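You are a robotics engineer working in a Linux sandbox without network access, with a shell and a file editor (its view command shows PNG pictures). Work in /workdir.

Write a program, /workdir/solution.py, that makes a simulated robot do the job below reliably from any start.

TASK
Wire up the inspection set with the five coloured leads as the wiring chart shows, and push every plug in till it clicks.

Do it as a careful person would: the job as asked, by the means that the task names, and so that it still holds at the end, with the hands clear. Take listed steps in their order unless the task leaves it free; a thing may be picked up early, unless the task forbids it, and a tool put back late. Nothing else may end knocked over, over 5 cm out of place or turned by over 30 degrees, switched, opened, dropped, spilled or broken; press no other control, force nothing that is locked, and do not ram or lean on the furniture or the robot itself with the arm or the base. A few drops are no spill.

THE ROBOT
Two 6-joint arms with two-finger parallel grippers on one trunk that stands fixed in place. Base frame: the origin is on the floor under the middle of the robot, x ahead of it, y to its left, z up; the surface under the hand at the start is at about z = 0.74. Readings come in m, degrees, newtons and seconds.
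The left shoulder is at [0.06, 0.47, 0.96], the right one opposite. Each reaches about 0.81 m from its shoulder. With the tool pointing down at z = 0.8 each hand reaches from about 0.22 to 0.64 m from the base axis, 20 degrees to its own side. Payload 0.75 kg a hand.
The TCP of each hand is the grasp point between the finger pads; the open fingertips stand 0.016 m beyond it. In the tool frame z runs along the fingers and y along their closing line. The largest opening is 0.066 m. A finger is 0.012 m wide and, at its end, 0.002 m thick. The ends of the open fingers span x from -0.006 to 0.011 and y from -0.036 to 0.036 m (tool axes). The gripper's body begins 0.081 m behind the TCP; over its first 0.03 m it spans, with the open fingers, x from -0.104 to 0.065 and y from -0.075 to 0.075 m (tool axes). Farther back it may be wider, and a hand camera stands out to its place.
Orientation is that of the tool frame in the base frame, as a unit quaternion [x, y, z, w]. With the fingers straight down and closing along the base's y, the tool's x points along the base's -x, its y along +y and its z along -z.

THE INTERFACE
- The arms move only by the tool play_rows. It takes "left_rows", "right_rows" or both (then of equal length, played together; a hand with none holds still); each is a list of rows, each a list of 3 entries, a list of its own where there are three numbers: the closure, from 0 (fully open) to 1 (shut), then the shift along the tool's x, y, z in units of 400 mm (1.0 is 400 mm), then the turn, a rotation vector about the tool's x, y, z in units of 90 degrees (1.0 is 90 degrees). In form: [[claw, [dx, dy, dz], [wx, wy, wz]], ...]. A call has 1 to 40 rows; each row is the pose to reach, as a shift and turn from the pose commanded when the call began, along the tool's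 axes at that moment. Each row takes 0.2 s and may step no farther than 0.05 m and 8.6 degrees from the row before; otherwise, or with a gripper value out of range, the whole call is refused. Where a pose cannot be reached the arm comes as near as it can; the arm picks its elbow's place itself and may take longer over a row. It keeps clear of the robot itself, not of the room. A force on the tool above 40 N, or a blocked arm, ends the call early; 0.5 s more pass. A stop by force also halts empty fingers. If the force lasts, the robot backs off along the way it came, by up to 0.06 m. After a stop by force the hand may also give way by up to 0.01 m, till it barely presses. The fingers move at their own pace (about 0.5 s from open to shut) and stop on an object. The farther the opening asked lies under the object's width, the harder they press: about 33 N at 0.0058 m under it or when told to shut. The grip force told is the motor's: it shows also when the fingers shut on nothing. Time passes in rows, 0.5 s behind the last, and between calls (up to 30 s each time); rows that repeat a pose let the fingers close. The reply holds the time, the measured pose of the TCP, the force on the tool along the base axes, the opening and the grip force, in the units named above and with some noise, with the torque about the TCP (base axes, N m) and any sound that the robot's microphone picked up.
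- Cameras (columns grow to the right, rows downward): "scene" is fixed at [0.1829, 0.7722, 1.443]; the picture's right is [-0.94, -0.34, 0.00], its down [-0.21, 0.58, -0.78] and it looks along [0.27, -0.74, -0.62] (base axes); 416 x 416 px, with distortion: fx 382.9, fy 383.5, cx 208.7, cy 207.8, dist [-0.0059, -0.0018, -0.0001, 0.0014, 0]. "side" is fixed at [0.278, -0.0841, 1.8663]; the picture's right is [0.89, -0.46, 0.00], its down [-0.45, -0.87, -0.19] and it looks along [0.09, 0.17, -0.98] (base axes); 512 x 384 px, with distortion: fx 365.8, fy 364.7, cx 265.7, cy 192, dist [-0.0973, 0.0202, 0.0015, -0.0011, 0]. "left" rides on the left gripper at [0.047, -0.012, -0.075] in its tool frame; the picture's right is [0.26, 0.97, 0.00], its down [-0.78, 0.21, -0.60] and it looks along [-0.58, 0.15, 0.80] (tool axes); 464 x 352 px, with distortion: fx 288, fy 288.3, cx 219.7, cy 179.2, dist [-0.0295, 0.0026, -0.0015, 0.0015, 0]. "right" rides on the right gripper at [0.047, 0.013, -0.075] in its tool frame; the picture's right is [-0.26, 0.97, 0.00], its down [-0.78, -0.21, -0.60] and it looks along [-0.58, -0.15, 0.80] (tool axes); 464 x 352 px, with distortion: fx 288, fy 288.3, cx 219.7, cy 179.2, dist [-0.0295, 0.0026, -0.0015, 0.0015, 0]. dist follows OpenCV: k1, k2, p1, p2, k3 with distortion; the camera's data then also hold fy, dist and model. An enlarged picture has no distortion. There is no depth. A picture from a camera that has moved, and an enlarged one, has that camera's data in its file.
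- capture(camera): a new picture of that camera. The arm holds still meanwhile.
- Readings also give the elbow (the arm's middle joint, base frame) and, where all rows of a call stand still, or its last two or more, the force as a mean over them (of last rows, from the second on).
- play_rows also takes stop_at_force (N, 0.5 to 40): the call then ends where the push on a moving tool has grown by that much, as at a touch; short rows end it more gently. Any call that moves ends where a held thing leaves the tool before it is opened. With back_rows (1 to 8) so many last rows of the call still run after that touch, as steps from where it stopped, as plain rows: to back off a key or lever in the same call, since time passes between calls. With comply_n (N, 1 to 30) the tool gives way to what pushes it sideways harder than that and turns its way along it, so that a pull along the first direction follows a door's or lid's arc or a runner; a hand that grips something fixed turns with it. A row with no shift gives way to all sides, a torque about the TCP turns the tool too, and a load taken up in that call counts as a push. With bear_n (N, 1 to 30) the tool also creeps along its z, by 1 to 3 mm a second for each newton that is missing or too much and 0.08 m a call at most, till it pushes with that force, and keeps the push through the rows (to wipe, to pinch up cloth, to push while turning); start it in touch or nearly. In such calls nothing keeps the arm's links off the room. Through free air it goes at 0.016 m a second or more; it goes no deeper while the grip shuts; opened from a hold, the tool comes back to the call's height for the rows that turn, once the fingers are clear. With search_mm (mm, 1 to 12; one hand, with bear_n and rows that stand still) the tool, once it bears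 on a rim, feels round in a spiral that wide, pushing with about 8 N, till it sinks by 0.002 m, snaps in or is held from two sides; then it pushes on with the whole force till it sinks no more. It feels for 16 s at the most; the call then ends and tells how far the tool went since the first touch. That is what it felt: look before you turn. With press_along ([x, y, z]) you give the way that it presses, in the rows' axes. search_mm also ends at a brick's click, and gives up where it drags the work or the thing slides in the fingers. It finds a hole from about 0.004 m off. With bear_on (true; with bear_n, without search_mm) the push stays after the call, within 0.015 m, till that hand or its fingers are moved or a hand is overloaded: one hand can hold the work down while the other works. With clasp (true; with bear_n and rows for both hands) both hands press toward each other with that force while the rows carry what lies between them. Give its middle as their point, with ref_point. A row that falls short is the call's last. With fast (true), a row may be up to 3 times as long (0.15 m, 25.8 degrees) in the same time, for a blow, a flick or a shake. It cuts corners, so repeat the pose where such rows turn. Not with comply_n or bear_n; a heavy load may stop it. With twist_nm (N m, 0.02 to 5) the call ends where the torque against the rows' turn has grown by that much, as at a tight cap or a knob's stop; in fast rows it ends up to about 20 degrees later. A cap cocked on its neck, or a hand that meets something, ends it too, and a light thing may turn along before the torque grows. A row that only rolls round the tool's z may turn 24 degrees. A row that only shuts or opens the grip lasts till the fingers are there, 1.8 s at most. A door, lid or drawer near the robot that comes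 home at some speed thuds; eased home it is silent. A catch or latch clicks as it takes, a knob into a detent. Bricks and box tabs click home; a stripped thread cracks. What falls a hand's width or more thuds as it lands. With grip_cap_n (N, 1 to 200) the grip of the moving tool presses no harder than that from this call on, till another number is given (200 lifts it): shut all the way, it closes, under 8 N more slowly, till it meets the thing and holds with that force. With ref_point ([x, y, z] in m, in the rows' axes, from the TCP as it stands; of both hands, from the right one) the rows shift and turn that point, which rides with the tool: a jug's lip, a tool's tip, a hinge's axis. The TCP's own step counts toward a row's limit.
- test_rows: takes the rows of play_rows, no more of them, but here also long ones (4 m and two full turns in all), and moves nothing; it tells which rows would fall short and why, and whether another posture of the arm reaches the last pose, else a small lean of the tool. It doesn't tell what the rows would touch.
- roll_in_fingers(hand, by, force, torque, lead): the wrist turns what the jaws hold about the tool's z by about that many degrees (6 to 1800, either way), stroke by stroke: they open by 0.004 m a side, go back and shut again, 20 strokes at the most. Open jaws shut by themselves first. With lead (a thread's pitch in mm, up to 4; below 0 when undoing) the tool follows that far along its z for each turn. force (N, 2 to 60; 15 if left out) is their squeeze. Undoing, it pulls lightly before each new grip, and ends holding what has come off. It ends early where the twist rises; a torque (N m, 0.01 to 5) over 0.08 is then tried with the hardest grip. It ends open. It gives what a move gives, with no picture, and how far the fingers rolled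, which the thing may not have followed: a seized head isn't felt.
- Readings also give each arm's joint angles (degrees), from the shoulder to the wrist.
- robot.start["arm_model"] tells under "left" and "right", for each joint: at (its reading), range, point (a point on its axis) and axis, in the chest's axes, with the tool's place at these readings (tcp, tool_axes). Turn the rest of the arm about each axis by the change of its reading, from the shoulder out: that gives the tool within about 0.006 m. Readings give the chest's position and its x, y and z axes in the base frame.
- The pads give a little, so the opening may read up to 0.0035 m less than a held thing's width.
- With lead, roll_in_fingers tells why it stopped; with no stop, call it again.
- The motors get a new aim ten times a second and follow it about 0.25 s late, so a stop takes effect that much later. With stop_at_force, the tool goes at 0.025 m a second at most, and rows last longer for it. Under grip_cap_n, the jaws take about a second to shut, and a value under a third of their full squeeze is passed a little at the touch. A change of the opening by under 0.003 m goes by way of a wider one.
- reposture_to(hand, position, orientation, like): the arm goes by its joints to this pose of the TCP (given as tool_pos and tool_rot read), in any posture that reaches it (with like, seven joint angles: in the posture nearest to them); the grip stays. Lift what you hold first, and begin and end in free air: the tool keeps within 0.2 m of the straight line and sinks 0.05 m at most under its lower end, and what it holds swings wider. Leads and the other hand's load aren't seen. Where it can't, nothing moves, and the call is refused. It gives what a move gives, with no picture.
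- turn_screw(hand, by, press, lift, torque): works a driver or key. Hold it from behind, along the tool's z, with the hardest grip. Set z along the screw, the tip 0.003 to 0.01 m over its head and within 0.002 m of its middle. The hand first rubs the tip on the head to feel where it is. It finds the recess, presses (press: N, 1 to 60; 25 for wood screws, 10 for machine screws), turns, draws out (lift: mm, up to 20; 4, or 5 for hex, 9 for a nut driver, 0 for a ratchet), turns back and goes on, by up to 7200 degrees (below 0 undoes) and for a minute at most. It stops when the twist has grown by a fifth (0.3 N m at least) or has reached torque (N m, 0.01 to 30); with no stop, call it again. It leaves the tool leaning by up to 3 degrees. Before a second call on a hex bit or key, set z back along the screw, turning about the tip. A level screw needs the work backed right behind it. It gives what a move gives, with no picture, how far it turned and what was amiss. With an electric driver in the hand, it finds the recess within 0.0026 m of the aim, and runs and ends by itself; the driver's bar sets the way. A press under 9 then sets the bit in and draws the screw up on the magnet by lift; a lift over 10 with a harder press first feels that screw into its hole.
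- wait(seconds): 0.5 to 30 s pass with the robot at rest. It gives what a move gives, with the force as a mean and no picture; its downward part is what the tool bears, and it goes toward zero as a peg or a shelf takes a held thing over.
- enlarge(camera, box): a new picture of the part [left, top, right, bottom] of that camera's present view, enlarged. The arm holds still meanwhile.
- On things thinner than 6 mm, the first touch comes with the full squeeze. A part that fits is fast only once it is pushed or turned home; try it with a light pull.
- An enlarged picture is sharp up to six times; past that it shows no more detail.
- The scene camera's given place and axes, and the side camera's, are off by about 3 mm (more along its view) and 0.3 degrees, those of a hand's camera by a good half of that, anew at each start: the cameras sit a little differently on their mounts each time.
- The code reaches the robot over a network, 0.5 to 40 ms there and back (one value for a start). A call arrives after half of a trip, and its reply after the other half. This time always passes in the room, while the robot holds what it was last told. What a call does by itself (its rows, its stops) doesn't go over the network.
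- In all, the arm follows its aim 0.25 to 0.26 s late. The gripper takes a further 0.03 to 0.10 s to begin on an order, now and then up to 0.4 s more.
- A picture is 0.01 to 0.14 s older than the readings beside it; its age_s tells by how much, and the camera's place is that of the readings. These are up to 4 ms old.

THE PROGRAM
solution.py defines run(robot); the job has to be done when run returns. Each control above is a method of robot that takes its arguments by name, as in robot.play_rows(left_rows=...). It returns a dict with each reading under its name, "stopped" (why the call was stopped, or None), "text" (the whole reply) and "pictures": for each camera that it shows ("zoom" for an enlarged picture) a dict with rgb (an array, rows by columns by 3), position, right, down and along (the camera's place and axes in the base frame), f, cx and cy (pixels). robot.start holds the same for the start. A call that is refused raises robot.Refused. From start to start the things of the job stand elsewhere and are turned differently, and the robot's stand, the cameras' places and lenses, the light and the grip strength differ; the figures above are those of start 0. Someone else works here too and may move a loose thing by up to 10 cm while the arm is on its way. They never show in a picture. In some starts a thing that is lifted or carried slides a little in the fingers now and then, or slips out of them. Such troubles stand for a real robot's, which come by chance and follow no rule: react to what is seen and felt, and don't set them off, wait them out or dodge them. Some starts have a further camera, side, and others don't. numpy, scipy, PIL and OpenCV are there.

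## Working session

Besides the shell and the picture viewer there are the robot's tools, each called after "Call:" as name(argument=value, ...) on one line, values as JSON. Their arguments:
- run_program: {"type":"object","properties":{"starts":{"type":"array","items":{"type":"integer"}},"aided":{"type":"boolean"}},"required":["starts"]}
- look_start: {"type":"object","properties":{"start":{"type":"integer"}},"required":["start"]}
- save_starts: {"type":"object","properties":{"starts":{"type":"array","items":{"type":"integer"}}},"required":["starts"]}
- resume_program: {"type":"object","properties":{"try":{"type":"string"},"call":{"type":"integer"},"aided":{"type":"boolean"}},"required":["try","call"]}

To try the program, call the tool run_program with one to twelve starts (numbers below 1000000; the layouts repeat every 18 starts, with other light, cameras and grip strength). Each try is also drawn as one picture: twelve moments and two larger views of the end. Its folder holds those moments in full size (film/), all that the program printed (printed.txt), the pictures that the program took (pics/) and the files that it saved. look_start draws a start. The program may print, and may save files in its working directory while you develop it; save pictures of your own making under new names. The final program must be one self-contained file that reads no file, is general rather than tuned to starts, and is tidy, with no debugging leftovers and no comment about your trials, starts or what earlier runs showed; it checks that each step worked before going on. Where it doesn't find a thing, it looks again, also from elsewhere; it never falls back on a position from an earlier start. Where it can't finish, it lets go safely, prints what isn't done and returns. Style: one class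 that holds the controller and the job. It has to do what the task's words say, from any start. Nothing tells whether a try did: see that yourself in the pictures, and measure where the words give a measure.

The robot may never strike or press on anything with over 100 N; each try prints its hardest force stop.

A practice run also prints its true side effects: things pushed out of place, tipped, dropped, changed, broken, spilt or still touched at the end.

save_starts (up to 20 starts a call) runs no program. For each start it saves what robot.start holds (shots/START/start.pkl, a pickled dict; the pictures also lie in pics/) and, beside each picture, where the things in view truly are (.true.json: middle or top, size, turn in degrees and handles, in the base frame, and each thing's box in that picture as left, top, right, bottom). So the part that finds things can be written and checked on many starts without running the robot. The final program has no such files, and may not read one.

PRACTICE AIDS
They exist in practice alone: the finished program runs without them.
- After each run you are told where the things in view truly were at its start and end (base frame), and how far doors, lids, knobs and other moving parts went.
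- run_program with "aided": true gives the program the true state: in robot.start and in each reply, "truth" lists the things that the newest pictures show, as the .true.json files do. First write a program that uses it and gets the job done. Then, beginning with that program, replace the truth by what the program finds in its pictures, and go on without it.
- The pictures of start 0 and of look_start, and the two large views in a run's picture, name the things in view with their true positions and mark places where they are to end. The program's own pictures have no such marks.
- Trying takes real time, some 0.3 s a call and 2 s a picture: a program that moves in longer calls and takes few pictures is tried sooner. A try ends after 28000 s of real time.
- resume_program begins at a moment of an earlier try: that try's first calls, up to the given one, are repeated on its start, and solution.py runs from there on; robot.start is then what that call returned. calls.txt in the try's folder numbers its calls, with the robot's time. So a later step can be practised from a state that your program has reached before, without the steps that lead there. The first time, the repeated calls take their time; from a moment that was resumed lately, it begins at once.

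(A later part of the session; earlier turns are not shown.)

```bash
cd /workdir; cat src/b_wplug.py src/c_est.py
```

```text
# Plugs: width and height of the body and length of the metal tip. A plug's frame lies in the middle of its
# body, with x toward the tip and z up.
PLUGS = {"red": (0.014, 0.014, 0.010), "white": (0.013, 0.013, 0.014), "yellow": (0.013, 0.013, 0.014),
         "green": (0.016, 0.015, 0.013), "blue": (0.017, 0.012, 0.009)}
HALF_BODY = 0.016
ROUNDING = 0.003
SLEEVE = 0.010
LEAD_LENGTH = 0.35
LEAD_THICKNESS = 0.0045
HANGING = 0.044
CARRY_Z = 0.815
HOVER = (0.012, 0, -0.07)
HEADINGS = np.radians(np.arange(0, 360, 10))


def plug_parts(colour):
    """Corners of a plug's body, of its sleeve and of the start of its lead."""
    inner = np.array([HALF_BODY, PLUGS[colour][0] / 2, PLUGS[colour][1] / 2]) - ROUNDING
    ball = unit(np.array([v for v in np.ndindex(3, 3, 3) if any(v)], float))
    body = np.vstack([(inner + ROUNDING * ball) * (2 * np.array(v) - 1) for v in np.ndindex(2, 2, 2)])
    angles = np.arange(20) * np.pi / 10

    def ring(x, radius):
        return np.c_[np.full(20, x), radius * np.cos(angles), radius * np.sin(angles)]

    end = -HALF_BODY - SLEEVE
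    return (body, np.vstack([ring(-HALF_BODY, 0.0045), ring(end, 0.003)]),
            np.vstack([ring(end, 0.003), ring(end - 0.012, 0.005)]))


PARTS = {colour: plug_parts(colour) for colour in PLUGS}


def tint(rgb, colour):
    """How strongly each pixel shows a lead's colour."""
    r, g, b = np.moveaxis(rgb.astype(np.float32), -1, 0)
    if colour == "white":
        return np.minimum(np.minimum(r, g), b)
    return np.maximum({"red": r - np.maximum(g, b) - np.maximum(g - b, 0),
                       "yellow": np.minimum(r, g) - b - np.abs(r - g) / 2,
                       "green": g - np.maximum(r, b),
                       "blue": b - np.maximum(r, g) - np.maximum(r - g, 0)}[colour], 0)


def silhouette(view, plug, colour):
    """Points on the outline of a plug posed in the camera's frame, their pixels and normals, and pixels per mm."""
    parts = PARTS[colour]
    corners = [project(view, apply(plug, part)).astype(np.float32) for part in parts]
    orders = [cv2.convexHull(pixels, returnPoints=False).ravel() for pixels in corners]
    per_mm = 0.001 * view.fx / max(plug[2, 3], 0.02)
    places, normals = [], []
    for i, count in enumerate((70, 30)):
        loop = np.r_[orders[i], orders[i][0]]
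        sides = np.diff(corners[i][loop], axis=0)
        along = np.r_[0, np.cumsum(np.linalg.norm(sides, axis=1))]
        stations = np.linspace(0, along[-1], count, endpoint=False)
        points = np.stack([np.interp(stations, along, column) for column in parts[i][loop].T], 1)
        pixels = project(view, apply(plug, points))
        outside = np.ones(count, bool)
        for j in {0, 1, 2} - {i}:
            hull = corners[j][orders[j]]
            edges = unit(np.roll(hull, -1, 0) - hull)
            offsets = pixels[:, None] - hull
            outside &= (offsets[..., 0] * edges[:, 1] - offsets[..., 1] * edges[:, 0]).max(1) > 0.4 * per_mm
        side = unit(sides[np.minimum(np.searchsorted(along, stations, "right"), len(sides)) - 1])
        places.append(points[outside])
        normals.append(np.c_[side[:, 1], -side[:, 0]][outside])
    places = np.vstack(places)
    return places, project(view, apply(plug, places)), np.vstack(normals), per_mm


def contrast(inner, outer, colour):
    """From -1 to 1: how much two samples of tint look like the two sides of a plug's outline."""
    if colour == "white":
        step = (inner - outer) / (0.1 * inner + 8)
        return np.tanh(np.maximum(step, -0.3 * step))
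    return np.tanh((inner - 1.6 * outer) / 30)


def likeliest_plugs(view, image, colour, turned, shifts):
    """Tries each of some plug poses at each of some shifts, all in the camera's frame; best first."""
    results = []
    for plug in turned:
        places, _, normals, per_mm = silhouette(view, plug, colour)
        pixels = project(view, (apply(plug, places) + shifts[:, None]).reshape(-1, 3)).reshape(len(shifts), -1, 2)
        gap = normals * max(0.8 * per_mm, 1.2)
        likeness = contrast(sample(image, pixels - gap), sample(image, pixels + gap), colour)
        scores = np.where(in_clear(view, pixels - gap, view.open), likeness, 0.15).mean(1)
        results.append((scores.max(), shifted(plug, shifts[scores.argmax()])))
    return [plug for _, plug in sorted(results, key=lambda result: -result[0])]


def plug_edges(view, image, colour, plug, reach_mm):
    """A plug's outline points, where the picture has their edge, its normal, and which are seen and found."""
    places, pixels, normals, per_mm = silhouette(view, plug, colour)
    reach = max(reach_mm * per_mm, 1.0)
    steps = 0.5 * np.arange(-int(4 * reach) - 10, int(4 * reach) + 11)
    profile = sample(image, pixels[:, None] + normals[:, None] * steps[:, None])
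    drop = profile[:, 5:-7] - profile[:, 7:-5]
    if colour == "white":
        strength = np.maximum(drop, -0.4 * drop)
    else:
        strength = drop * np.clip(contrast(profile[:, :-12], profile[:, 12:], colour), 0.03, 1)
    offset, height = best_step(strength, steps[6:-6], np.full(len(pixels), reach))
    seen = in_clear(view, pixels - 2 * normals, view.open) & in_clear(view, pixels, np.ones_like(view.open))
    found = seen & (height > 2.5) & (np.abs(offset) < 1.6 * reach)
    return places, pixels + normals * offset[:, None], normals, seen, found


def fit_plug(view, image, colour, start, prior, spread):
    """Fits a plug's pose in the camera's frame; also tells what share of its outline is seen, and matches."""
    relative = inverse(prior) @ start
    change = np.r_[relative[:3, 3], rotation_vector(relative[:3, :3])]
    noise = 0.4 + view.fx / 2500
    for reach in (1.5, 1.0, 0.6, 0.4):
        places, pixels, normals, seen, found = plug_edges(view, image, colour, prior @ nudge(change), reach)
        if found.sum() < 12:
            return SimpleNamespace(pose=start, seen=seen.mean(), match=0.0)

        def misfit(six):
            return ((project(view, apply(prior @ nudge(six), places[found])) - pixels[found]) * normals[found]).sum(1)

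        change, _ = robust_update(misfit, change, np.zeros(6), np.diag(np.square(spread)), range(6), noise, rounds=1)
    return SimpleNamespace(pose=prior @ nudge(change), seen=seen.mean(),
                           match=(np.abs(misfit(change)) < noise).sum() / max(seen.sum(), 40))


def shows_colour(view, plug, colour):
    """Whether the top of a plug, posed in the camera's frame, has its colour in the picture."""
    top = grid(np.linspace(-0.012, 0.012, 9), [-0.003, 0, 0.003], [PLUGS[colour][1] / 2])
    pixels = project(view, apply(plug, top))
    rgb = np.stack([sample(np.ascontiguousarray(view.rgb[..., i]), pixels) for i in range(3)], 1).astype(np.float32)
    if colour == "white":
        return np.mean(rgb.min(1) > np.maximum(0.75 * rgb.max(1), 70)) > 0.5
    return np.mean(tint(rgb, colour) > 0.17 * rgb.max(1) + 5) > 0.4


def grid(*axes):
    return np.stack(np.meshgrid(*axes, indexing="ij"), -1).reshape(-1, len(axes))


def apart(a, b):
    return np.linalg.norm(a[:2, 3] - b[:2, 3])


def heading_of(frame):
    return np.arctan2(frame[1, 0], frame[0, 0])


def level(plug, colour):
    return pose([*plug[:2, 3], TABLE_Z + PLUGS[colour][1] / 2], turn(2, heading_of(plug)))


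def hand_points(opening):
    """Points on the fingers and on the gripper's body, in the tool frame."""
    across, out, z = grid([0, 0.5, 1], [0, 0.5, 1], np.linspace(0.016, -0.05, 9)).T
    back = (0.016 - z) / 0.066
    finger = np.c_[-0.002 - 0.017 * back + across * (0.011 + 0.028 * back), opening / 2 + out * (0.003 + 0.04 * back), z]
    body = grid(np.linspace(-0.104, 0.065, 9), np.linspace(-0.075, 0.075, 7), [-0.081, -0.11])
    return np.vstack([finger, finger * [1, -1, 1], body])


def hold_pose(thickness, tilt, gap=0.0022):
    """The tool's pose in the frame of a lying thing, with the fingertips that far over the table."""
    tool = tool_pose([0, 0, 0], tilt)
    tips = [0.002, 0, gap + 0.0045 * abs(np.sin(tilt)) - thickness / 2]
    return shifted(tool, tips - apply(tool, [0.0035, 0, 0.016]))


def finger_room(frame, hold, opening):
    """Points in and between the fingers of a hold, up to the height at which leads may hang."""
    points = apply(frame @ hold, grid(np.arange(-0.005, 0.0126, 0.0025), np.linspace(-1, 1, 13) * (opening / 2 + 0.003),
                                      np.arange(-0.04, 0.02, 0.0025)))
    return points[(points[:, 2] > TABLE_Z + 0.001) & (points[:, 2] < TABLE_Z + HANGING)]


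def head_room(plug, colour):
    """Points over a lying plug, up to the height at which leads may hang."""
    width, height, tip = PLUGS[colour]
    return apply(plug, grid(np.arange(-HALF_BODY, HALF_BODY + tip, 0.0025), np.linspace(-0.5, 0.5, 5) * width,
                            np.arange(height / 2, HANGING - height / 2, 0.0025)))


def lead_curve(a, b):
    """The likely course over the table of a lead between two plugs, these included."""
    ends = [apply(plug, [-HALF_BODY - SLEEVE, 0, 0])[:2] for plug in (a, b)]
    t = np.linspace(0, 1, 50)[:, None]
    for bow in np.arange(0.02, 0.3, 0.01):
        handles = ends[0] - bow * a[:2, 0], ends[1] - bow * b[:2, 0]
        curve = (1 - t) ** 3 * ends[0] + 3 * t * (1 - t) * ((1 - t) * handles[0] + t * handles[1]) + t ** 3 * ends[1]
        if np.linalg.norm(np.diff(curve, axis=0), axis=1).sum() > LEAD_LENGTH:
            break
    body = np.c_[np.linspace(HALF_BODY, -HALF_BODY, 5), np.zeros((5, 2))]
    return np.vstack([apply(a, body)[:, :2], curve, apply(b, body[::-1])[:, :2]])


def chance_covered(plug, curve):
    """How likely a lead that is expected along a curve comes to lie over a plug or close beside it."""
    along = np.r_[0, np.cumsum(np.linalg.norm(np.diff(curve, axis=0), axis=1))]
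    doubt = 0.004 + 0.16 * np.minimum(along, along[-1] - along)
    axis = apply(plug, grid([-0.02, -0.005, 0.01, 0.025], [0], [0]))[:, None, :2]
    beyond = np.maximum(np.linalg.norm(curve - axis, axis=2).min(0) - 0.02, 0)
    return (np.exp(-0.5 * (beyond / doubt) ** 2) * np.minimum(0.018 / doubt, 1)).max()


def towed(plug, by):
    """Where a loose plug ends up when its lead's other end is taken to a place."""
    way = np.r_[by[:2, 3] - plug[:2, 3], 0]
    return shifted(plug, unit(way) * max(np.linalg.norm(way) - 0.75 * LEAD_LENGTH, 0))


def span(a, b):
    """The distance that a lead has to bridge between two plugs."""
    return np.linalg.norm(apply(a, [-HALF_BODY - SLEEVE, 0, 0]) - apply(b, [-HALF_BODY - SLEEVE, 0, 0]))


class Wiring:
    def __init__(self, robot):
        self.robot = robot
        start = robot.start
        self.arms = {}
        for i, hand in enumerate(HANDS):
            arm = describe_arm(start["arm_model"][hand], np.array(start["chest position"]))
            arm.hand, arm.states = hand, i * ARM_STATES + np.arange(ARM_STATES)
            self.arms[hand] = arm
        self.clicks = 0
        self.read(start)
        for hand, arm in self.arms.items():
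            arm.mount = inverse(forward(arm, arm.q)[0]) @ self.camera_as_read(start["pictures"][hand])
            arm.seen_at, arm.claw, arm.aim, arm.held = arm.q, 0.0, None, None
            arm.lag, arm.lag_cov = LAG.copy(), np.array([np.diag(spread ** 2) for spread in LAG_SPREAD])
        self.state = np.zeros(ROW[-1] + 1)
        self.state[ROW[0]], self.state[ROW[3:]] = 0.55, DEVICE_GAP
        self.cov = np.diag(np.r_[ARM_SPREAD, ARM_SPREAD, ROW_SPREAD] ** 2)
        self.outline = face_outline()
        self.seated, self.working = set(), None
        self.loose = {colour: [] for colour in PLUGS}
        self.last_seen = {}
        self.setbacks, self.drags = np.zeros((2, len(SOCKETS)))

    def read(self, reply):
        """Takes the motors' angles from a reply, sharpened by the tool pose that it gives."""
        self.reply = reply
        self.clicks += any(sound in str(reply.get("heard")) for sound in ("snap", "click"))
        for hand, arm in self.arms.items():
            q = np.radians(np.array(reply[hand + "_joint angles"])[MOTORS])
            tool, jacobian, _ = forward(arm, q)
            spin = rotation_vector(Rotation.from_quat(reply[hand + "_tool_rot"]).as_matrix() @ tool[:3, :3].T)
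            weights = np.array([10, 10, 10, 1, 1, 1])
            scaled = jacobian * weights[:, None]
            error = weights * np.r_[reply[hand + "_tool_pos"] - tool[:3, 3], spin]
            arm.q = q + np.linalg.solve(scaled.T @ scaled + 2 * np.eye(6), scaled.T @ error)
            arm.width = reply[hand + "_width"]

    # ---------------------------------------------------------------- pictures

    @staticmethod
    def camera_as_read(picture):
        u, _, vt = np.linalg.svd(np.array([picture["right"], picture["down"], picture["along"]]).T)
        return pose(picture["position"], u @ vt)

    def make_view(self, arm, picture):
        view = SimpleNamespace(arm=arm, q=arm.q, rgb=np.ascontiguousarray(picture["rgb"]), fx=picture["f"],
                               fy=picture.get("fy", picture["f"]), cx=picture["cx"], cy=picture["cy"],
                               dist=picture.get("dist", np.zeros(5)))
        view.from_tool = inverse(forward(arm, arm.q)[0]) @ self.camera_as_read(picture)
        view.grey = cv2.GaussianBlur(view.rgb.min(2).astype(np.float32), (0, 0), 0.7)
        view.clear = np.ones(view.grey.shape, np.uint8)
        to_camera = inverse(self.seat(arm))
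        for side in (1, -1):
            hull = project(view, apply(to_camera, (FINGER + [0, arm.width / 2, 0]) * [1, side, 1]))
            cv2.fillConvexPoly(view.clear, cv2.convexHull(np.clip(hull, -9e3, 9e3).round().astype(np.int32)), 0)
        view.open = view.clear.copy()
        if arm.held:
            self.hide(view, inverse(view.from_tool) @ arm.mount @ arm.held.pose, arm.held.colour)
        for k in self.seated:
            self.hide(view, inverse(self.camera(view)) @ self.home(k), SOCKETS[k].colour)
        margin = int(round(view.fx / 100))
        view.clear = cv2.erode(view.clear, np.ones((2 * margin + 1,) * 2, np.uint8))
        return view

    @staticmethod
    def hide(view, plug, colour):
        corners = apply(plug, np.vstack(PARTS[colour]))
        if corners[:, 2].min() > 0.02:
            hull = np.clip(project(view, corners), -9e3, 9e3).round().astype(np.int32)
            cv2.fillConvexPoly(view.clear, cv2.convexHull(hull), 0)

    def home(self, k):
        """The pose of a plug that is fully in a socket."""
        return socket_frames(self.state)[k] @ pose([-HALF_BODY, 0, 0])

    def seat(self, arm):
        """The hand camera's pose in the tool frame."""
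        return arm.mount @ nudge(self.state[arm.states[SEAT]])

    def camera(self, view, state=None):
        state = self.state if state is None else state
        return true_tool(view.arm, view.q, state) @ view.from_tool @ nudge(state[view.arm.states[SEAT]])

    def loosen(self, arm):
        """The joints' play is forgotten as the arm moves on."""
        keep = np.exp(-np.abs(arm.q - arm.seen_at).max() / 0.15 - 0.02)
        play = arm.states[PLAY]
        self.state[play] *= keep
        self.cov[play] *= keep
        self.cov[:, play] *= keep
        self.cov[play, play] += (1 - keep ** 2) * PLAY_SPREAD ** 2
        arm.seen_at = arm.q

    def socket_pixels(self, view, state):
        return project(view, apply(inverse(self.camera(view, state)), socket_frames(state)[:, :3, 3]))

    def socket_spots(self, view):
        """Places on the row's plane where a dark patch lies within a light ring."""
        frame = device_frames(self.state)[2]
        camera = self.camera(view)
        cell = 0.001
        middle = apply(inverse(frame), camera[:3, 3])[1]
        origin = apply(frame, [0, middle + 0.45, SOCKET_HEIGHT + 0.08])
        across, down = -cell * frame[:3, 1], -cell * UP
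        flat, seen = resample(view, camera, origin, across, down, (160, 900))
        light = np.log(flat.min(2).astype(np.float32) + 15)
        core = cv2.dilate(cv2.blur(light, (5, 5)), np.ones((3, 5), np.uint8))
        around = cv2.blur(light, (3, 3))
        ring = [(int(round(13 * np.sin(t))), int(round(15 * np.cos(t)))) for t in (np.arange(12) + 0.5) * np.pi / 6]
        rings = np.sort([np.roll(around, shift, (0, 1)) for shift in ring], 0)
        score = (rings[1] - core) * cv2.erode(seen.astype(np.uint8), np.ones((17, 21), np.uint8))
        spots = []
        for row, column in peaks(score, 10, 0.25, 12):
            patch = light[max(row - 13, 0):row + 14, max(column - 14, 0):column + 15]
            weight = np.clip(rings[1, row, column] - 0.15 - patch, 0, 0.3) + 1e-9
            rows, columns = np.mgrid[:patch.shape[0], :patch.shape[1]]
            row, column = (max(row - 13, 0) + np.average(rows, weights=weight),
                           max(column - 14, 0) + np.average(columns, weights=weight))
            spots.append(origin + column * across + row * down)
        return np.array(spots).reshape(-1, 3)

    def match_spots(self, view, spots, start):
        """Pairs spots with sockets in the most likely way; gives its score and the estimate it leads to."""
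        which = np.r_[view.arm.states, ROW]
        expected, jacobian = slopes(lambda s: self.socket_pixels(view, s), start, which)
        empty = [k for k in range(len(SOCKETS)) if k not in self.seated]
        best = (0.0, start)
        for seed in [(k, j) for k in empty for j in range(len(spots))]:
            step, cov = (self.state - start)[which], self.cov[np.ix_(which, which)]
            pairs = np.zeros((len(SOCKETS), len(spots)), bool)
            pairs[seed] = True
            free = np.zeros_like(pairs)
            free[empty] = True
            score = 0.0
            while pairs.any():
                spread = jacobian @ cov @ jacobian.transpose(0, 2, 1) + np.eye(2) * (view.fx / 200) ** 2
                misses = spots[None] - (expected + jacobian @ step)[:, None]
                cost = np.where(pairs, np.einsum("kji,kil,kjl->kj", misses, np.linalg.inv(spread), misses), np.inf)
                k, j = np.unravel_index(np.argmin(cost), cost.shape)
                if cost[k, j] > 14 or np.abs(spots[j] - expected[k]).max() > 0.3 * view.fx:
                    break
                gain = cov @ jacobian[k].T @ np.linalg.inv(spread[k])
                step, cov = step + gain @ misses[k, j], cov - gain @ jacobian[k] @ cov
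                score += 1 - cost[k, j] / 16
                free[k], free[:, j] = False, False
                pairs = free
            if score > best[0]:
                best = (score, start.copy())
                best[1][which] += step
        return best

    def plate_edges(self, view, state, reach_mm):
        """Which outline points are in sight, and of those found: index, pixel and normal."""
        outline = self.outline
        to_camera = inverse(self.camera(view, state))
        points = apply(to_camera, on_devices(state, outline.device, outline.place))
        outward = apply(to_camera, on_devices(state, outline.device, outline.place + outline.normal)) - points
        tangents = np.cross(outward, to_camera[:3, :3] @ device_frames(state)[2][:3, 0])
        pixels, normals, scale = picture_normals(view, points, tangents, outward)
        sight = (points[:, 2] > 0.03) & (scale > 0.4) & ~np.isin(outline.socket, list(self.seated))
        index = np.flatnonzero(sight & in_clear(view, pixels + 2 * normals) & in_clear(view, pixels - 3 * normals))
        if len(index) < 8:
            return 0, index[:0], pixels[:0], normals[:0]
        pixels, normals = pixels[index], normals[index]
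        steps = np.arange(-16, 16.1, 0.5)
        profile = sample(view.grey, pixels[:, None] + normals[:, None] * steps[:, None])
        reach = np.clip(scale[index] * reach_mm, 1.2, 9)
        offset, strength = best_step(profile[:, :-2] - profile[:, 2:], steps[1:-1], reach)
        found = pixels + normals * offset[:, None]
        light = sample(view.grey, found - 2 * normals)
        level = np.percentile(light, 70)
        good = (strength > 0.05 * level) & (light > 0.62 * level) & (np.abs(offset) < 1.6 * reach)
        good &= in_clear(view, found)
        return len(index), index[good], found[good], normals[good]

    def fit_plates(self, view, state, reaches=(3, 2, 1.2, 0.8)):
        """Fits the plates' edges from a first guess; gives a score, the estimate and its covariance."""
        which = np.r_[view.arm.states, ROW]
        noise = 0.5 + view.fx / 800
        for reach in reaches:
            sought, index, found, normals = self.plate_edges(view, state, reach)
            if len(index) < 10:
                return -np.inf, None, None
            devices, places = self.outline.device[index], self.outline.place[index]

            def misfit(s):
                points = apply(inverse(self.camera(view, s)), on_devices(s, devices, places))
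                return ((project(view, points) - found) * normals).sum(1)

            state, cov = robust_update(misfit, state, self.state, self.cov, which, noise, rounds=1)
        hits = (np.abs(misfit(state)) < noise).sum()
        return hits - 0.5 * sought, state, cov

    def study_plates(self, view):
        """Corrects the estimate of the arm and of the row by the face plates in a picture."""
        self.loosen(view.arm)
        places = self.socket_spots(view)
        spots = project(view, apply(inverse(self.camera(view)), places))
        starts = [self.state]
        if self.cov[ROW[1], ROW[1]] > 0.03 ** 2:
            shifts = (places[:, 1, None] - socket_frames(self.state)[:, 1, 3]).ravel()
            starts = [self.state + shift * (np.arange(len(self.state)) == ROW[1])
                      for shift in np.unique(np.round(shifts[np.abs(shifts) < 0.35] / 0.04)) * 0.04]
        matches = sorted((self.match_spots(view, spots, start) for start in starts), key=lambda match: -match[0])
        guesses = []
        for _, guess in matches:
            if len(guesses) < 4 and all(abs(guess[ROW[1]] - other[ROW[1]]) > 0.02 for other in guesses):
                guesses.append(guess)
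        fits = [self.fit_plates(view, guess) for guess in guesses]
        score, state, cov = max(fits, key=lambda fit: fit[0], default=(-np.inf, None, None))
        view.score = score
        if score < 5:
            return False
        self.state, self.cov = state, cov
        return True
```

```bash
cd /workdir; cat src/c_find.py src/d_move.py src/e_plan.py
```

```text
    def tinted(self, view, colour):
        return cv2.GaussianBlur(tint(view.rgb, colour), (0, 0), 0.6 if view.fx < 400 else 1.0)

    def plug_spots(self, view, colour):
        """Places on the table where a patch of a lead's colour is thicker than the lead."""
        camera, row = self.camera(view), device_frames(self.state)[2]
        cell = 0.0015
        origin = apply(row, [-0.394, apply(inverse(row), camera[:3, 3])[1] - 0.36, 0])
        origin[2] = TABLE_Z + PLUGS[colour][1] / 2
        across, down = cell * row[:3, 1], cell * row[:3, 0]
        flat, seen = resample(view, camera, origin, across, down, (262, 480))
        shown = cv2.GaussianBlur(tint(flat, colour), (0, 0), 0.7) * seen

        def opened(size):
            return cv2.morphologyEx(shown, cv2.MORPH_OPEN, cv2.getStructuringElement(cv2.MORPH_ELLIPSE, (size, size)))

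        score = cv2.GaussianBlur(opened(7) - opened(25), (0, 0), 5)
        return [origin + column * across + line * down for line, column in peaks(score, 10, 3, 5)]

    def lying_plug(self, view, image, colour, place, headings, reach):
        """The best fit of a plug that lies on the table near a place."""
        camera = self.camera(view)
        to_camera = inverse(camera)
        steps = np.arange(-reach, reach + 1e-4, 0.0012)
        place = [place[0], place[1], TABLE_Z + PLUGS[colour][1] / 2]
        turned = [to_camera @ pose(place, turn(2, heading)) for heading in headings]
        starts = likeliest_plugs(view, image, colour, turned, grid(steps, steps, [0]) @ camera[:3, :3])
        fits = [fit_plug(view, image, colour, start, start, [0.005, 0.005, 0.001, 0.02, 0.02, 0.15])
                for start in starts[:3]]
        best = max(fits, key=lambda fit: fit.match)
        if not shows_colour(view, best.pose, colour):
            best.match = 0.0
        best.pose = camera @ best.pose
        return best

    def find_plugs(self, view, colour, known):
        """Fits at all the places in a picture where a plug shows or was last seen; best first."""
        image, spots = self.tinted(view, colour), self.plug_spots(view, colour)
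        spots += [plug[:3, 3] for plug in known if in_clear(view, self.pixels(view, [plug[:3, 3]]), view.open)[0]
                  and all(np.linalg.norm(plug[:3, 3] - spot) > 0.006 for spot in spots)]
        fits = [self.lying_plug(view, image, colour, spot, HEADINGS, 0.0096) for spot in spots]
        return sorted((fit for fit in fits if fit.seen > 0.6), key=lambda fit: -fit.match)

    def missing(self, colour):
        """How many plugs of a lead are neither in a socket nor known to lie somewhere."""
        return len(self.open_sockets(colour)) - len(self.loose[colour])

    def open_sockets(self, colour):
        return [k for k, socket in enumerate(SOCKETS) if socket.colour == colour and k not in self.seated]

    def note_plugs(self, arm):
        """Takes a picture of the table and brings the list of loose plugs up to date by it."""
        view = self.look(arm)
        self.study_plates(view)
        view.plugs = {}
        for colour, known in self.loose.items():
            wanted = len(self.open_sockets(colour))
            found = []
            for fit in self.find_plugs(view, colour, known) if wanted else []:
                if len(found) == wanted or fit.match < 0.4 or any(apart(fit.pose, plug) < 0.012 for plug in found):
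                    continue
                if fit.match < 0.85:
                    close = self.look_closely(arm, view, fit.pose[:3, 3], 4)
                    fit = self.lying_plug(close, self.tinted(close, colour), colour, fit.pose[:3, 3], HEADINGS, 0.006)
                if fit.match > 0.6 and fit.seen > 0.6:
                    found.append(level(fit.pose, colour))
            corners = grid([-0.03, 0.03], [-0.015, 0.015], [0])
            unseen = [plug for plug in known if all(apart(plug, other) > 0.025 for other in found)
                      and not in_clear(view, self.pixels(view, apply(plug, corners)), view.open).all()]
            self.loose[colour], view.plugs[colour] = (found + unseen)[:wanted], found
        return view

    def pixels(self, view, points):
        return project(view, apply(inverse(self.camera(view)), points))

    def off_devices(self, view):
        """The part of a picture that neither the fingers nor the devices take up."""
        free = view.open.copy()
        for frame, (_, width, height, depth, _) in zip(device_frames(self.state), DEVICES):
            corners = apply(frame, grid([-0.002, depth], [-width / 2 - 0.002, width / 2 + 0.002], [0, height]))
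            if apply(inverse(self.camera(view)), corners)[:, 2].min() > 0.01:
                hull = np.clip(self.pixels(view, corners), -9e3, 9e3).round().astype(np.int32)
                cv2.fillConvexPoly(free, cv2.convexHull(hull), 0)
        return free

    def lead_pixels(self, view, colour, near):
        """Where a picture shows a lead of a colour, at the scale of the things near a place."""
        shown = self.tinted(view, colour)
        if colour != "white":
            return shown > 14 + 0.12 * view.rgb.max(2)
        size = int(0.009 * view.fx / np.linalg.norm(self.camera(view)[:3, 3] - near)) * 2 + 3
        ground = cv2.medianBlur(shown.astype(np.uint8), min(3 * size, 151)).astype(np.float32)
        raised = cv2.morphologyEx(shown, cv2.MORPH_TOPHAT, np.ones((size, size), np.uint8))
        return (raised > 0.12 * ground) & (shown > np.minimum(1.12 * ground, 250))

    def leads_near(self, views, colour, plug, own):
        """A count of the points that all pictures show on some lead other than a given plug."""
        masks = []
        for view in views:
            mask = np.zeros(view.grey.shape, bool)
            for other in PLUGS:
                if (other != colour or own) and (other != "white" or self.may_pass(other, plug)):
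                    shown = self.lead_pixels(view, other, plug[:3, 3]).astype(np.uint8)
                    if other == colour:
                        swollen = np.vstack([part * [1, 1.5, 1.5] for part in PARTS[colour]] + [PARTS[colour][0] + [0.016, 0, 0]])
                        hull = np.clip(self.pixels(view, apply(plug, swollen)), -9e3, 9e3).round().astype(np.int32)
                        cv2.fillConvexPoly(shown, cv2.convexHull(hull), 0)
                    mask |= shown > 0
            masks.append((view, cv2.dilate(mask.astype(np.uint8), np.ones((3, 3), np.uint8)), self.off_devices(view)))

        def count(points):
            seen, free = np.zeros(len(points), bool), np.zeros(len(points), bool)
            for view, mask, sight in masks:
                pixels = self.pixels(view, points)
                here = in_clear(view, pixels, sight)
                seen |= here
                free |= here & ~in_clear(view, pixels, mask)
            taken = seen & ~free
            for k in self.seated:
                local = apply(inverse(self.home(k)), points)
                taken |= (local[:, 0] > -0.045) & (np.abs(local[:, 1:]).max(1) < 0.009)
            return int(taken.sum())

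        return count

    def trace_lead(self, view, colour, plug):
        """Frames along the lead behind a lying plug, each with x toward the plug."""
        shown = cv2.GaussianBlur(self.lead_pixels(view, colour, plug[:3, 3]).astype(np.float32), (0, 0), 1.0)
        frame = pose([*apply(plug, [-HALF_BODY - SLEEVE, 0, 0])[:2], TABLE_Z + LEAD_THICKNESS / 2], plug[:3, :3])
        ahead, frames = grid(-np.arange(0.004, 0.0181, 0.002), [0], [0]), []
        while len(frames) < 11:
            turns = [frame @ pose(axes=turn(2, angle)) for angle in np.radians(np.arange(-36, 37, 4))]
            scores = np.array([sample(shown, self.pixels(view, apply(option, ahead))).mean() for option in turns])
            frame = turns[scores.argmax()] @ pose([-0.01, 0, 0])
            if scores.max() < 0.35 or not in_clear(view, self.pixels(view, [frame[:3, 3]]), view.open)[0]:
                break
            frames.append(frame)
        return frames

    def look(self, arm):
        return self.make_view(arm, self.robot.capture(camera=arm.hand)["pictures"][arm.hand])

    def look_closely(self, arm, view, point, zoom):
        """An enlarged picture round a point, given the plain picture from the same place."""
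        size = np.array(view.grey.shape[::-1])
        half = size / (2 * zoom)
        middle = np.clip(project(view, apply(inverse(self.camera(view)), [point]))[0], half, size - half)
        box = [int(round(v)) for v in np.r_[middle - half, middle + half]]
        return self.make_view(arm, self.robot.enlarge(camera=arm.hand, box=box)["pictures"]["zoom"])

    # ---------------------------------------------------------------- motion

    def tool(self, arm):
        return true_tool(arm, arm.q, self.state)

    def motor_angles(self, arm, target):
        q = backward(arm, target)
        return None if q is None else q - joint_errors(arm, q, self.state)

    def anchor(self, arm):
        """Pins the commanded pose, which rows are counted from, to where the hand now is."""
        aim = forward(arm, arm.q + arm.lag[:, 0])[0]
        self.read(self.robot.reposture_to(hand=arm.hand, position=aim[:3, 3].tolist(),
                                          orientation=Rotation.from_matrix(aim[:3, :3]).as_quat().tolist(),
                                          like=list(self.reply[arm.hand + "_joint angles"])))
        arm.aim, arm.command, arm.adrift = aim, backward(arm, aim), False

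    def send(self, arm, commands, **options):
        """Plays a list of motor commands as rows."""
        aims = [arm.aim]
        for command in commands:
            last, aim = aims[-1], forward(arm, command)[0]
            spin = rotation_vector(last[:3, :3].T @ aim[:3, :3])
            count = int(max(np.linalg.norm(aim[:3, 3] - last[:3, 3]) / 0.045, np.linalg.norm(spin) / 0.14)) + 1
            aims += [between(last, aim, (k + 1) / count) for k in range(count)]
        for first in range(1, len(aims), 40):
            steps = [inverse(arm.aim) @ aim for aim in aims[first:first + 40]]
            rows = [[arm.claw, (step[:3, 3] / 0.4).tolist(), (rotation_vector(step[:3, :3]) * 2 / np.pi).tolist()]
                    for step in steps]
            self.read(self.robot.play_rows(**{arm.hand + "_rows": rows}, **options))
            arm.aim, arm.command = aims[first:first + 40][-1], commands[-1]
            if self.reply["stopped"]:
                arm.aim, arm.command, arm.adrift = forward(arm, arm.q)[0], arm.q, True
                return False
        return True

    def follow(self, arm, path, push=None, **options):
        """Takes the motors through a list of angles, leading each by its lag and by what a push needs."""
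        start = last = arm.q
        lead = np.clip(arm.command - start, arm.lag[:, 0] - arm.lag[:, 1], arm.lag[:, 0] + arm.lag[:, 1])
        flex = 0 if push is None else forward(arm, start)[1][:3].T @ push / STIFFNESS
        way, run, commands = np.zeros(6), np.zeros(6), []
        for q in path:
            moving = np.abs(q - last) > 2e-4
            sign = np.where(moving, np.sign(q - last), way)
            run = np.abs(q - last) + run * (sign == way)
            way = sign
            lead = np.where(moving, arm.lag[:, 0] + way * arm.lag[:, 1], lead)
            commands += [q + lead + flex] if commands else [last + lead + flex, q + lead + flex]
            last = q
        if not self.send(arm, commands + commands[-1:], **options):
            return False
        if push is None:
            self.learn_lag(arm, way, run + (arm.q - last) * way, np.abs(arm.q - start).max())
        return True

    @staticmethod
    def learn_lag(arm, way, gone, travel):
        """Updates each motor's lag from where it came to rest after its last stretch."""
        for i in np.flatnonzero(way):
            arm.lag_cov[i] += np.diag(LAG_SPREAD[i] ** 2 * [1, 0.3]) * (min(travel, 0.5) + 0.03)
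            row = np.array([1, way[i]])
            surprise = arm.command[i] - arm.q[i] - row @ arm.lag[i]
            if gone[i] > 0.001 or surprise * way[i] > 0:
                gain = arm.lag_cov[i] @ row / (row @ arm.lag_cov[i] @ row + LAG_NOISE[i] ** 2)
                arm.lag[i] += gain * surprise
                arm.lag_cov[i] -= np.outer(gain, row @ arm.lag_cov[i])
        arm.lag[:, 1] = np.clip(arm.lag[:, 1], 0.4 * LAG[:, 1], 2 * LAG[:, 1])

    def move(self, arm, target, step=0.03, **options):
        """Moves the tool along a line, or by its joints where the line is out of reach, easing in at the end."""
        start, goal = self.tool(arm), self.motor_angles(arm, target)
        if goal is None:
            return False
        spin = rotation_vector(start[:3, :3].T @ target[:3, :3])
        length = max(np.linalg.norm(target[:3, 3] - start[:3, 3]), 0.3 * np.linalg.norm(spin),
                     0.15 * np.abs(goal - arm.q).max(), 1e-6)
        remaining = [0.0]
        while remaining[-1] + min(step, 0.001 + 0.7 * remaining[-1]) < length:
            remaining.append(remaining[-1] + min(step, 0.001 + 0.7 * remaining[-1]))
        shares = 1 - np.array(remaining[::-1]) / length
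        path = [self.motor_angles(arm, between(start, target, share)) for share in shares]
        if any(q is None for q in path) or np.abs(np.diff([arm.q] + path, axis=0)).max() > 0.35:
            path = [arm.q + share * (goal - arm.q) for share in shares]
        return self.follow(arm, path, **options)

    def rise(self, arm, height, **options):
        """Lifts the tool to a height, drawing it back from the devices."""
        here, row = self.tool(arm), device_frames(self.state)[2]
        back = max(apply(inverse(row), here[:3, 3])[0] + 0.05, 0)
        if here[2, 3] > height - 0.005:
            return True
        for extra in (0, 0.02, 0.05):
            target = shifted(here, [-back - extra, 0, height - here[2, 3]])
            if backward(arm, target) is not None:
                return self.move(arm, target, **options)
        return False

    def travel(self, arm, target):
        """Takes the empty hand to a pose by way of free air."""
        if self.working and self.working is not arm:
            self.park(self.working)
        self.working = arm
        self.rise(arm, 0.85)
        if arm.adrift:
            self.anchor(arm)
        above = shifted(target, [0, 0, 0.85 - target[2, 3]])
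        if target[2, 3] < 0.84 and backward(arm, above) is not None:
            self.move(arm, above)
        return self.move(arm, target)

    def park(self, arm):
        self.working = None
        self.rise(arm, 0.88)
        arm.claw = 0.0
        self.travel(arm, tool_pose([0.32, 0.38 * np.sign(arm.shoulder[1]), 0.98], 0.1))
        self.working = None

    def grip(self, arm, opening):
        """Opens or shuts the fingers with the hand at rest."""
        arm.claw = claw_for(opening)
        return self.send(arm, [arm.command] * 4)

    # ---------------------------------------------------------------- planning

    @staticmethod
    def strain(arm, target):
        """How awkward a tool pose is for an arm; infinite where it is out of reach."""
        q = backward(arm, target)
        if q is None or (q < arm.limits[:, 0] + 0.08).any() or (q > arm.limits[:, 1] - 0.08).any():
            return np.inf
        elbow, wrist = np.degrees([q[2], q[4]])
        if elbow < 38 or wrist < 12:
            return np.inf
        return (max(65 - elbow, 0) / 15) ** 2 + (max(32 - wrist, 0) / 10) ** 2

    def clearance(self, target, opening, but=None):
        """The least distance from the hand to the devices and the plugs in them."""
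        points = apply(target, hand_points(opening))
        boxes = [(frame @ pose([depth / 2, 0, (height + extra) / 2]), [depth, width, height + extra])
                 for frame, (_, width, height, depth, _), extra in zip(device_frames(self.state), DEVICES, DEVICE_TOPS)]
        boxes += [(self.home(k) @ pose([-SLEEVE / 2, 0, 0]), [2 * HALF_BODY + SLEEVE, 0.014, 0.014])
                  for k in self.seated - {but}]
        least = np.inf
        for frame, size in boxes:
            beyond = np.abs(apply(inverse(frame), points)) - np.array(size) / 2
            least = min(least, (np.linalg.norm(np.maximum(beyond, 0), axis=1) + np.minimum(beyond.max(1), 0)).min())
        return least

    def holds(self, frame, thickness, goal=None, gap=0.0022, but=None):
        """The best arm and hold for gripping a thing, fit also for taking it to a goal; with their cost."""
        options = []
        for arm in self.arms.values():
            for tilt in range(0 if goal is None else 10, 51, 5):
                hold = hold_pose(thickness, np.radians(tilt), gap)
                cost = ((tilt - 27) / 15) ** 2 + 0.5 * self.strain(arm, frame @ hold)
                cost += 0.2 * self.strain(arm, shifted(frame @ hold @ pose(HOVER), [0, 0, 0.01]))
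                if goal is not None:
                    cost += self.strain(arm, goal @ hold) + 0.2 * self.strain(arm, goal @ pose([-0.03, 0, 0.035]) @ hold)
                options.append((cost, arm, hold))
        for cost, arm, hold in sorted(options, key=lambda option: option[0]):
            if cost < 12 and all(self.clearance(place @ hold, thickness + 0.014, but) > 0.003
                                 for place in (frame, goal) if place is not None):
                return SimpleNamespace(cost=cost, arm=arm, hold=hold)
        return None

    def ends(self, colour):
        """Each socket of a lead with the plug that is in it or meant for it; the left plug goes to the left."""
        plugs = sorted(self.loose[colour], key=lambda plug: -plug[1, 3])
        sockets = self.open_sockets(colour)
        if len(plugs) == 1:
            sockets = [min(sockets, key=lambda k: apart(plugs[0], self.home(k)))]
        return {**{k: self.home(k) for k in self.seated if SOCKETS[k].colour == colour}, **dict(zip(sockets, plugs))}

    def may_pass(self, colour, place):
        """Whether a lead can be near a place at all."""
        ends = list(self.ends(colour).values())
        return len(ends) < 2 or np.linalg.norm(lead_curve(*ends) - place[:2, 3], axis=1).min() < 0.07

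    def crowding(self, colour, plug):
        """How likely a plug at a place would lie under or beside the other leads."""
        ends = [list(self.ends(other).values()) for other in PLUGS if other != colour]
        return sum(chance_covered(plug, lead_curve(*pair)) for pair in ends if len(pair) == 2)

    def next_socket(self):
        """The socket to fill next, in the order that leaves the fewest loose plugs under other leads."""
        plugs = {k: plug for colour in PLUGS for k, plug in self.ends(colour).items()}
        todo = frozenset(plugs) - self.seated
        homes = {k: self.home(k) for k in plugs}
        partner = {k: j for k in plugs for j in plugs if j != k and SOCKETS[j].colour == SOCKETS[k].colour}
        direct = {k: self.holds(plugs[k], PLUGS[SOCKETS[k].colour][1], homes[k]) for k in todo}

        def place(k, left):
            if k not in left:
                return homes[k]
            return towed(plugs[k], homes[partner[k]]) if partner.get(k) in todo - left else plugs[k]

        @lru_cache(None)
        def risk(k, j, left):
            return chance_covered(place(k, left), lead_curve(place(j, left), place(partner[j], left)))

        def cost(k, left):
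            mate = partner.get(k)
            others = [j for j in partner if j < partner[j] and k not in (j, partner[j])]
            total = sum(risk(k, j, left & {k, mate, j, partner[j]}) for j in others)
            if mate in left:
                return total + 0.6 * apart(plugs[k], homes[k])
            return total + (0.8 if direct[k] is None else 0)

        @lru_cache(None)
        def best(left):
            options = [(cost(k, left) + 0.02 * len(left) * self.setbacks[k] + best(left - {k})[0], k) for k in left]
            return min(options, default=(0.0, None))

        return best(todo)[1]

    def resting_place(self, arm, k):
        """A free place to put the held plug down, from which a hand can take it to its socket."""
        colour, hold = arm.held.colour, inverse(self.seat(arm) @ arm.held.pose)
        here, row = self.held_plug(arm), device_frames(self.state)[2]
        mates = [(j, plug) for j, plug in self.ends(colour).items()]
        curves = [lead_curve(*pair.values()) for pair in map(self.ends, set(PLUGS) - {colour}) if len(pair) == 2]
        options = []
        for back, y, heading in grid(np.arange(0.07, 0.24, 0.025), np.arange(-0.4, 0.51, 0.025), [-0.45, 0, 0.45]):
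            spot = level(pose([row[0, 3] - back, y, 0], turn(2, heading)), colour)
            cost = 0.3 * self.strain(arm, spot @ hold) + 3 * apart(spot, here) + 3 * apart(spot, self.home(k))
            if cost < 9 and not any(apart(spot, plug) < 0.05 or j in self.seated and span(spot, plug) > 0.87 * LEAD_LENGTH
                                    for j, plug in mates):
                options.append((cost + abs(heading) + 6 * sum(chance_covered(spot, curve) for curve in curves), spot))
        best = (np.inf, None)
        for cost, spot in sorted(options, key=lambda option: option[0]):
            if cost < best[0] and self.clearance(spot @ hold, 0.03) > 0.003:
                onward = self.holds(spot, PLUGS[colour][1], self.home(k))
                if onward and cost + 0.4 * onward.cost < best[0]:
                    best = (cost + 0.4 * onward.cost, spot)
        return best[1]
```

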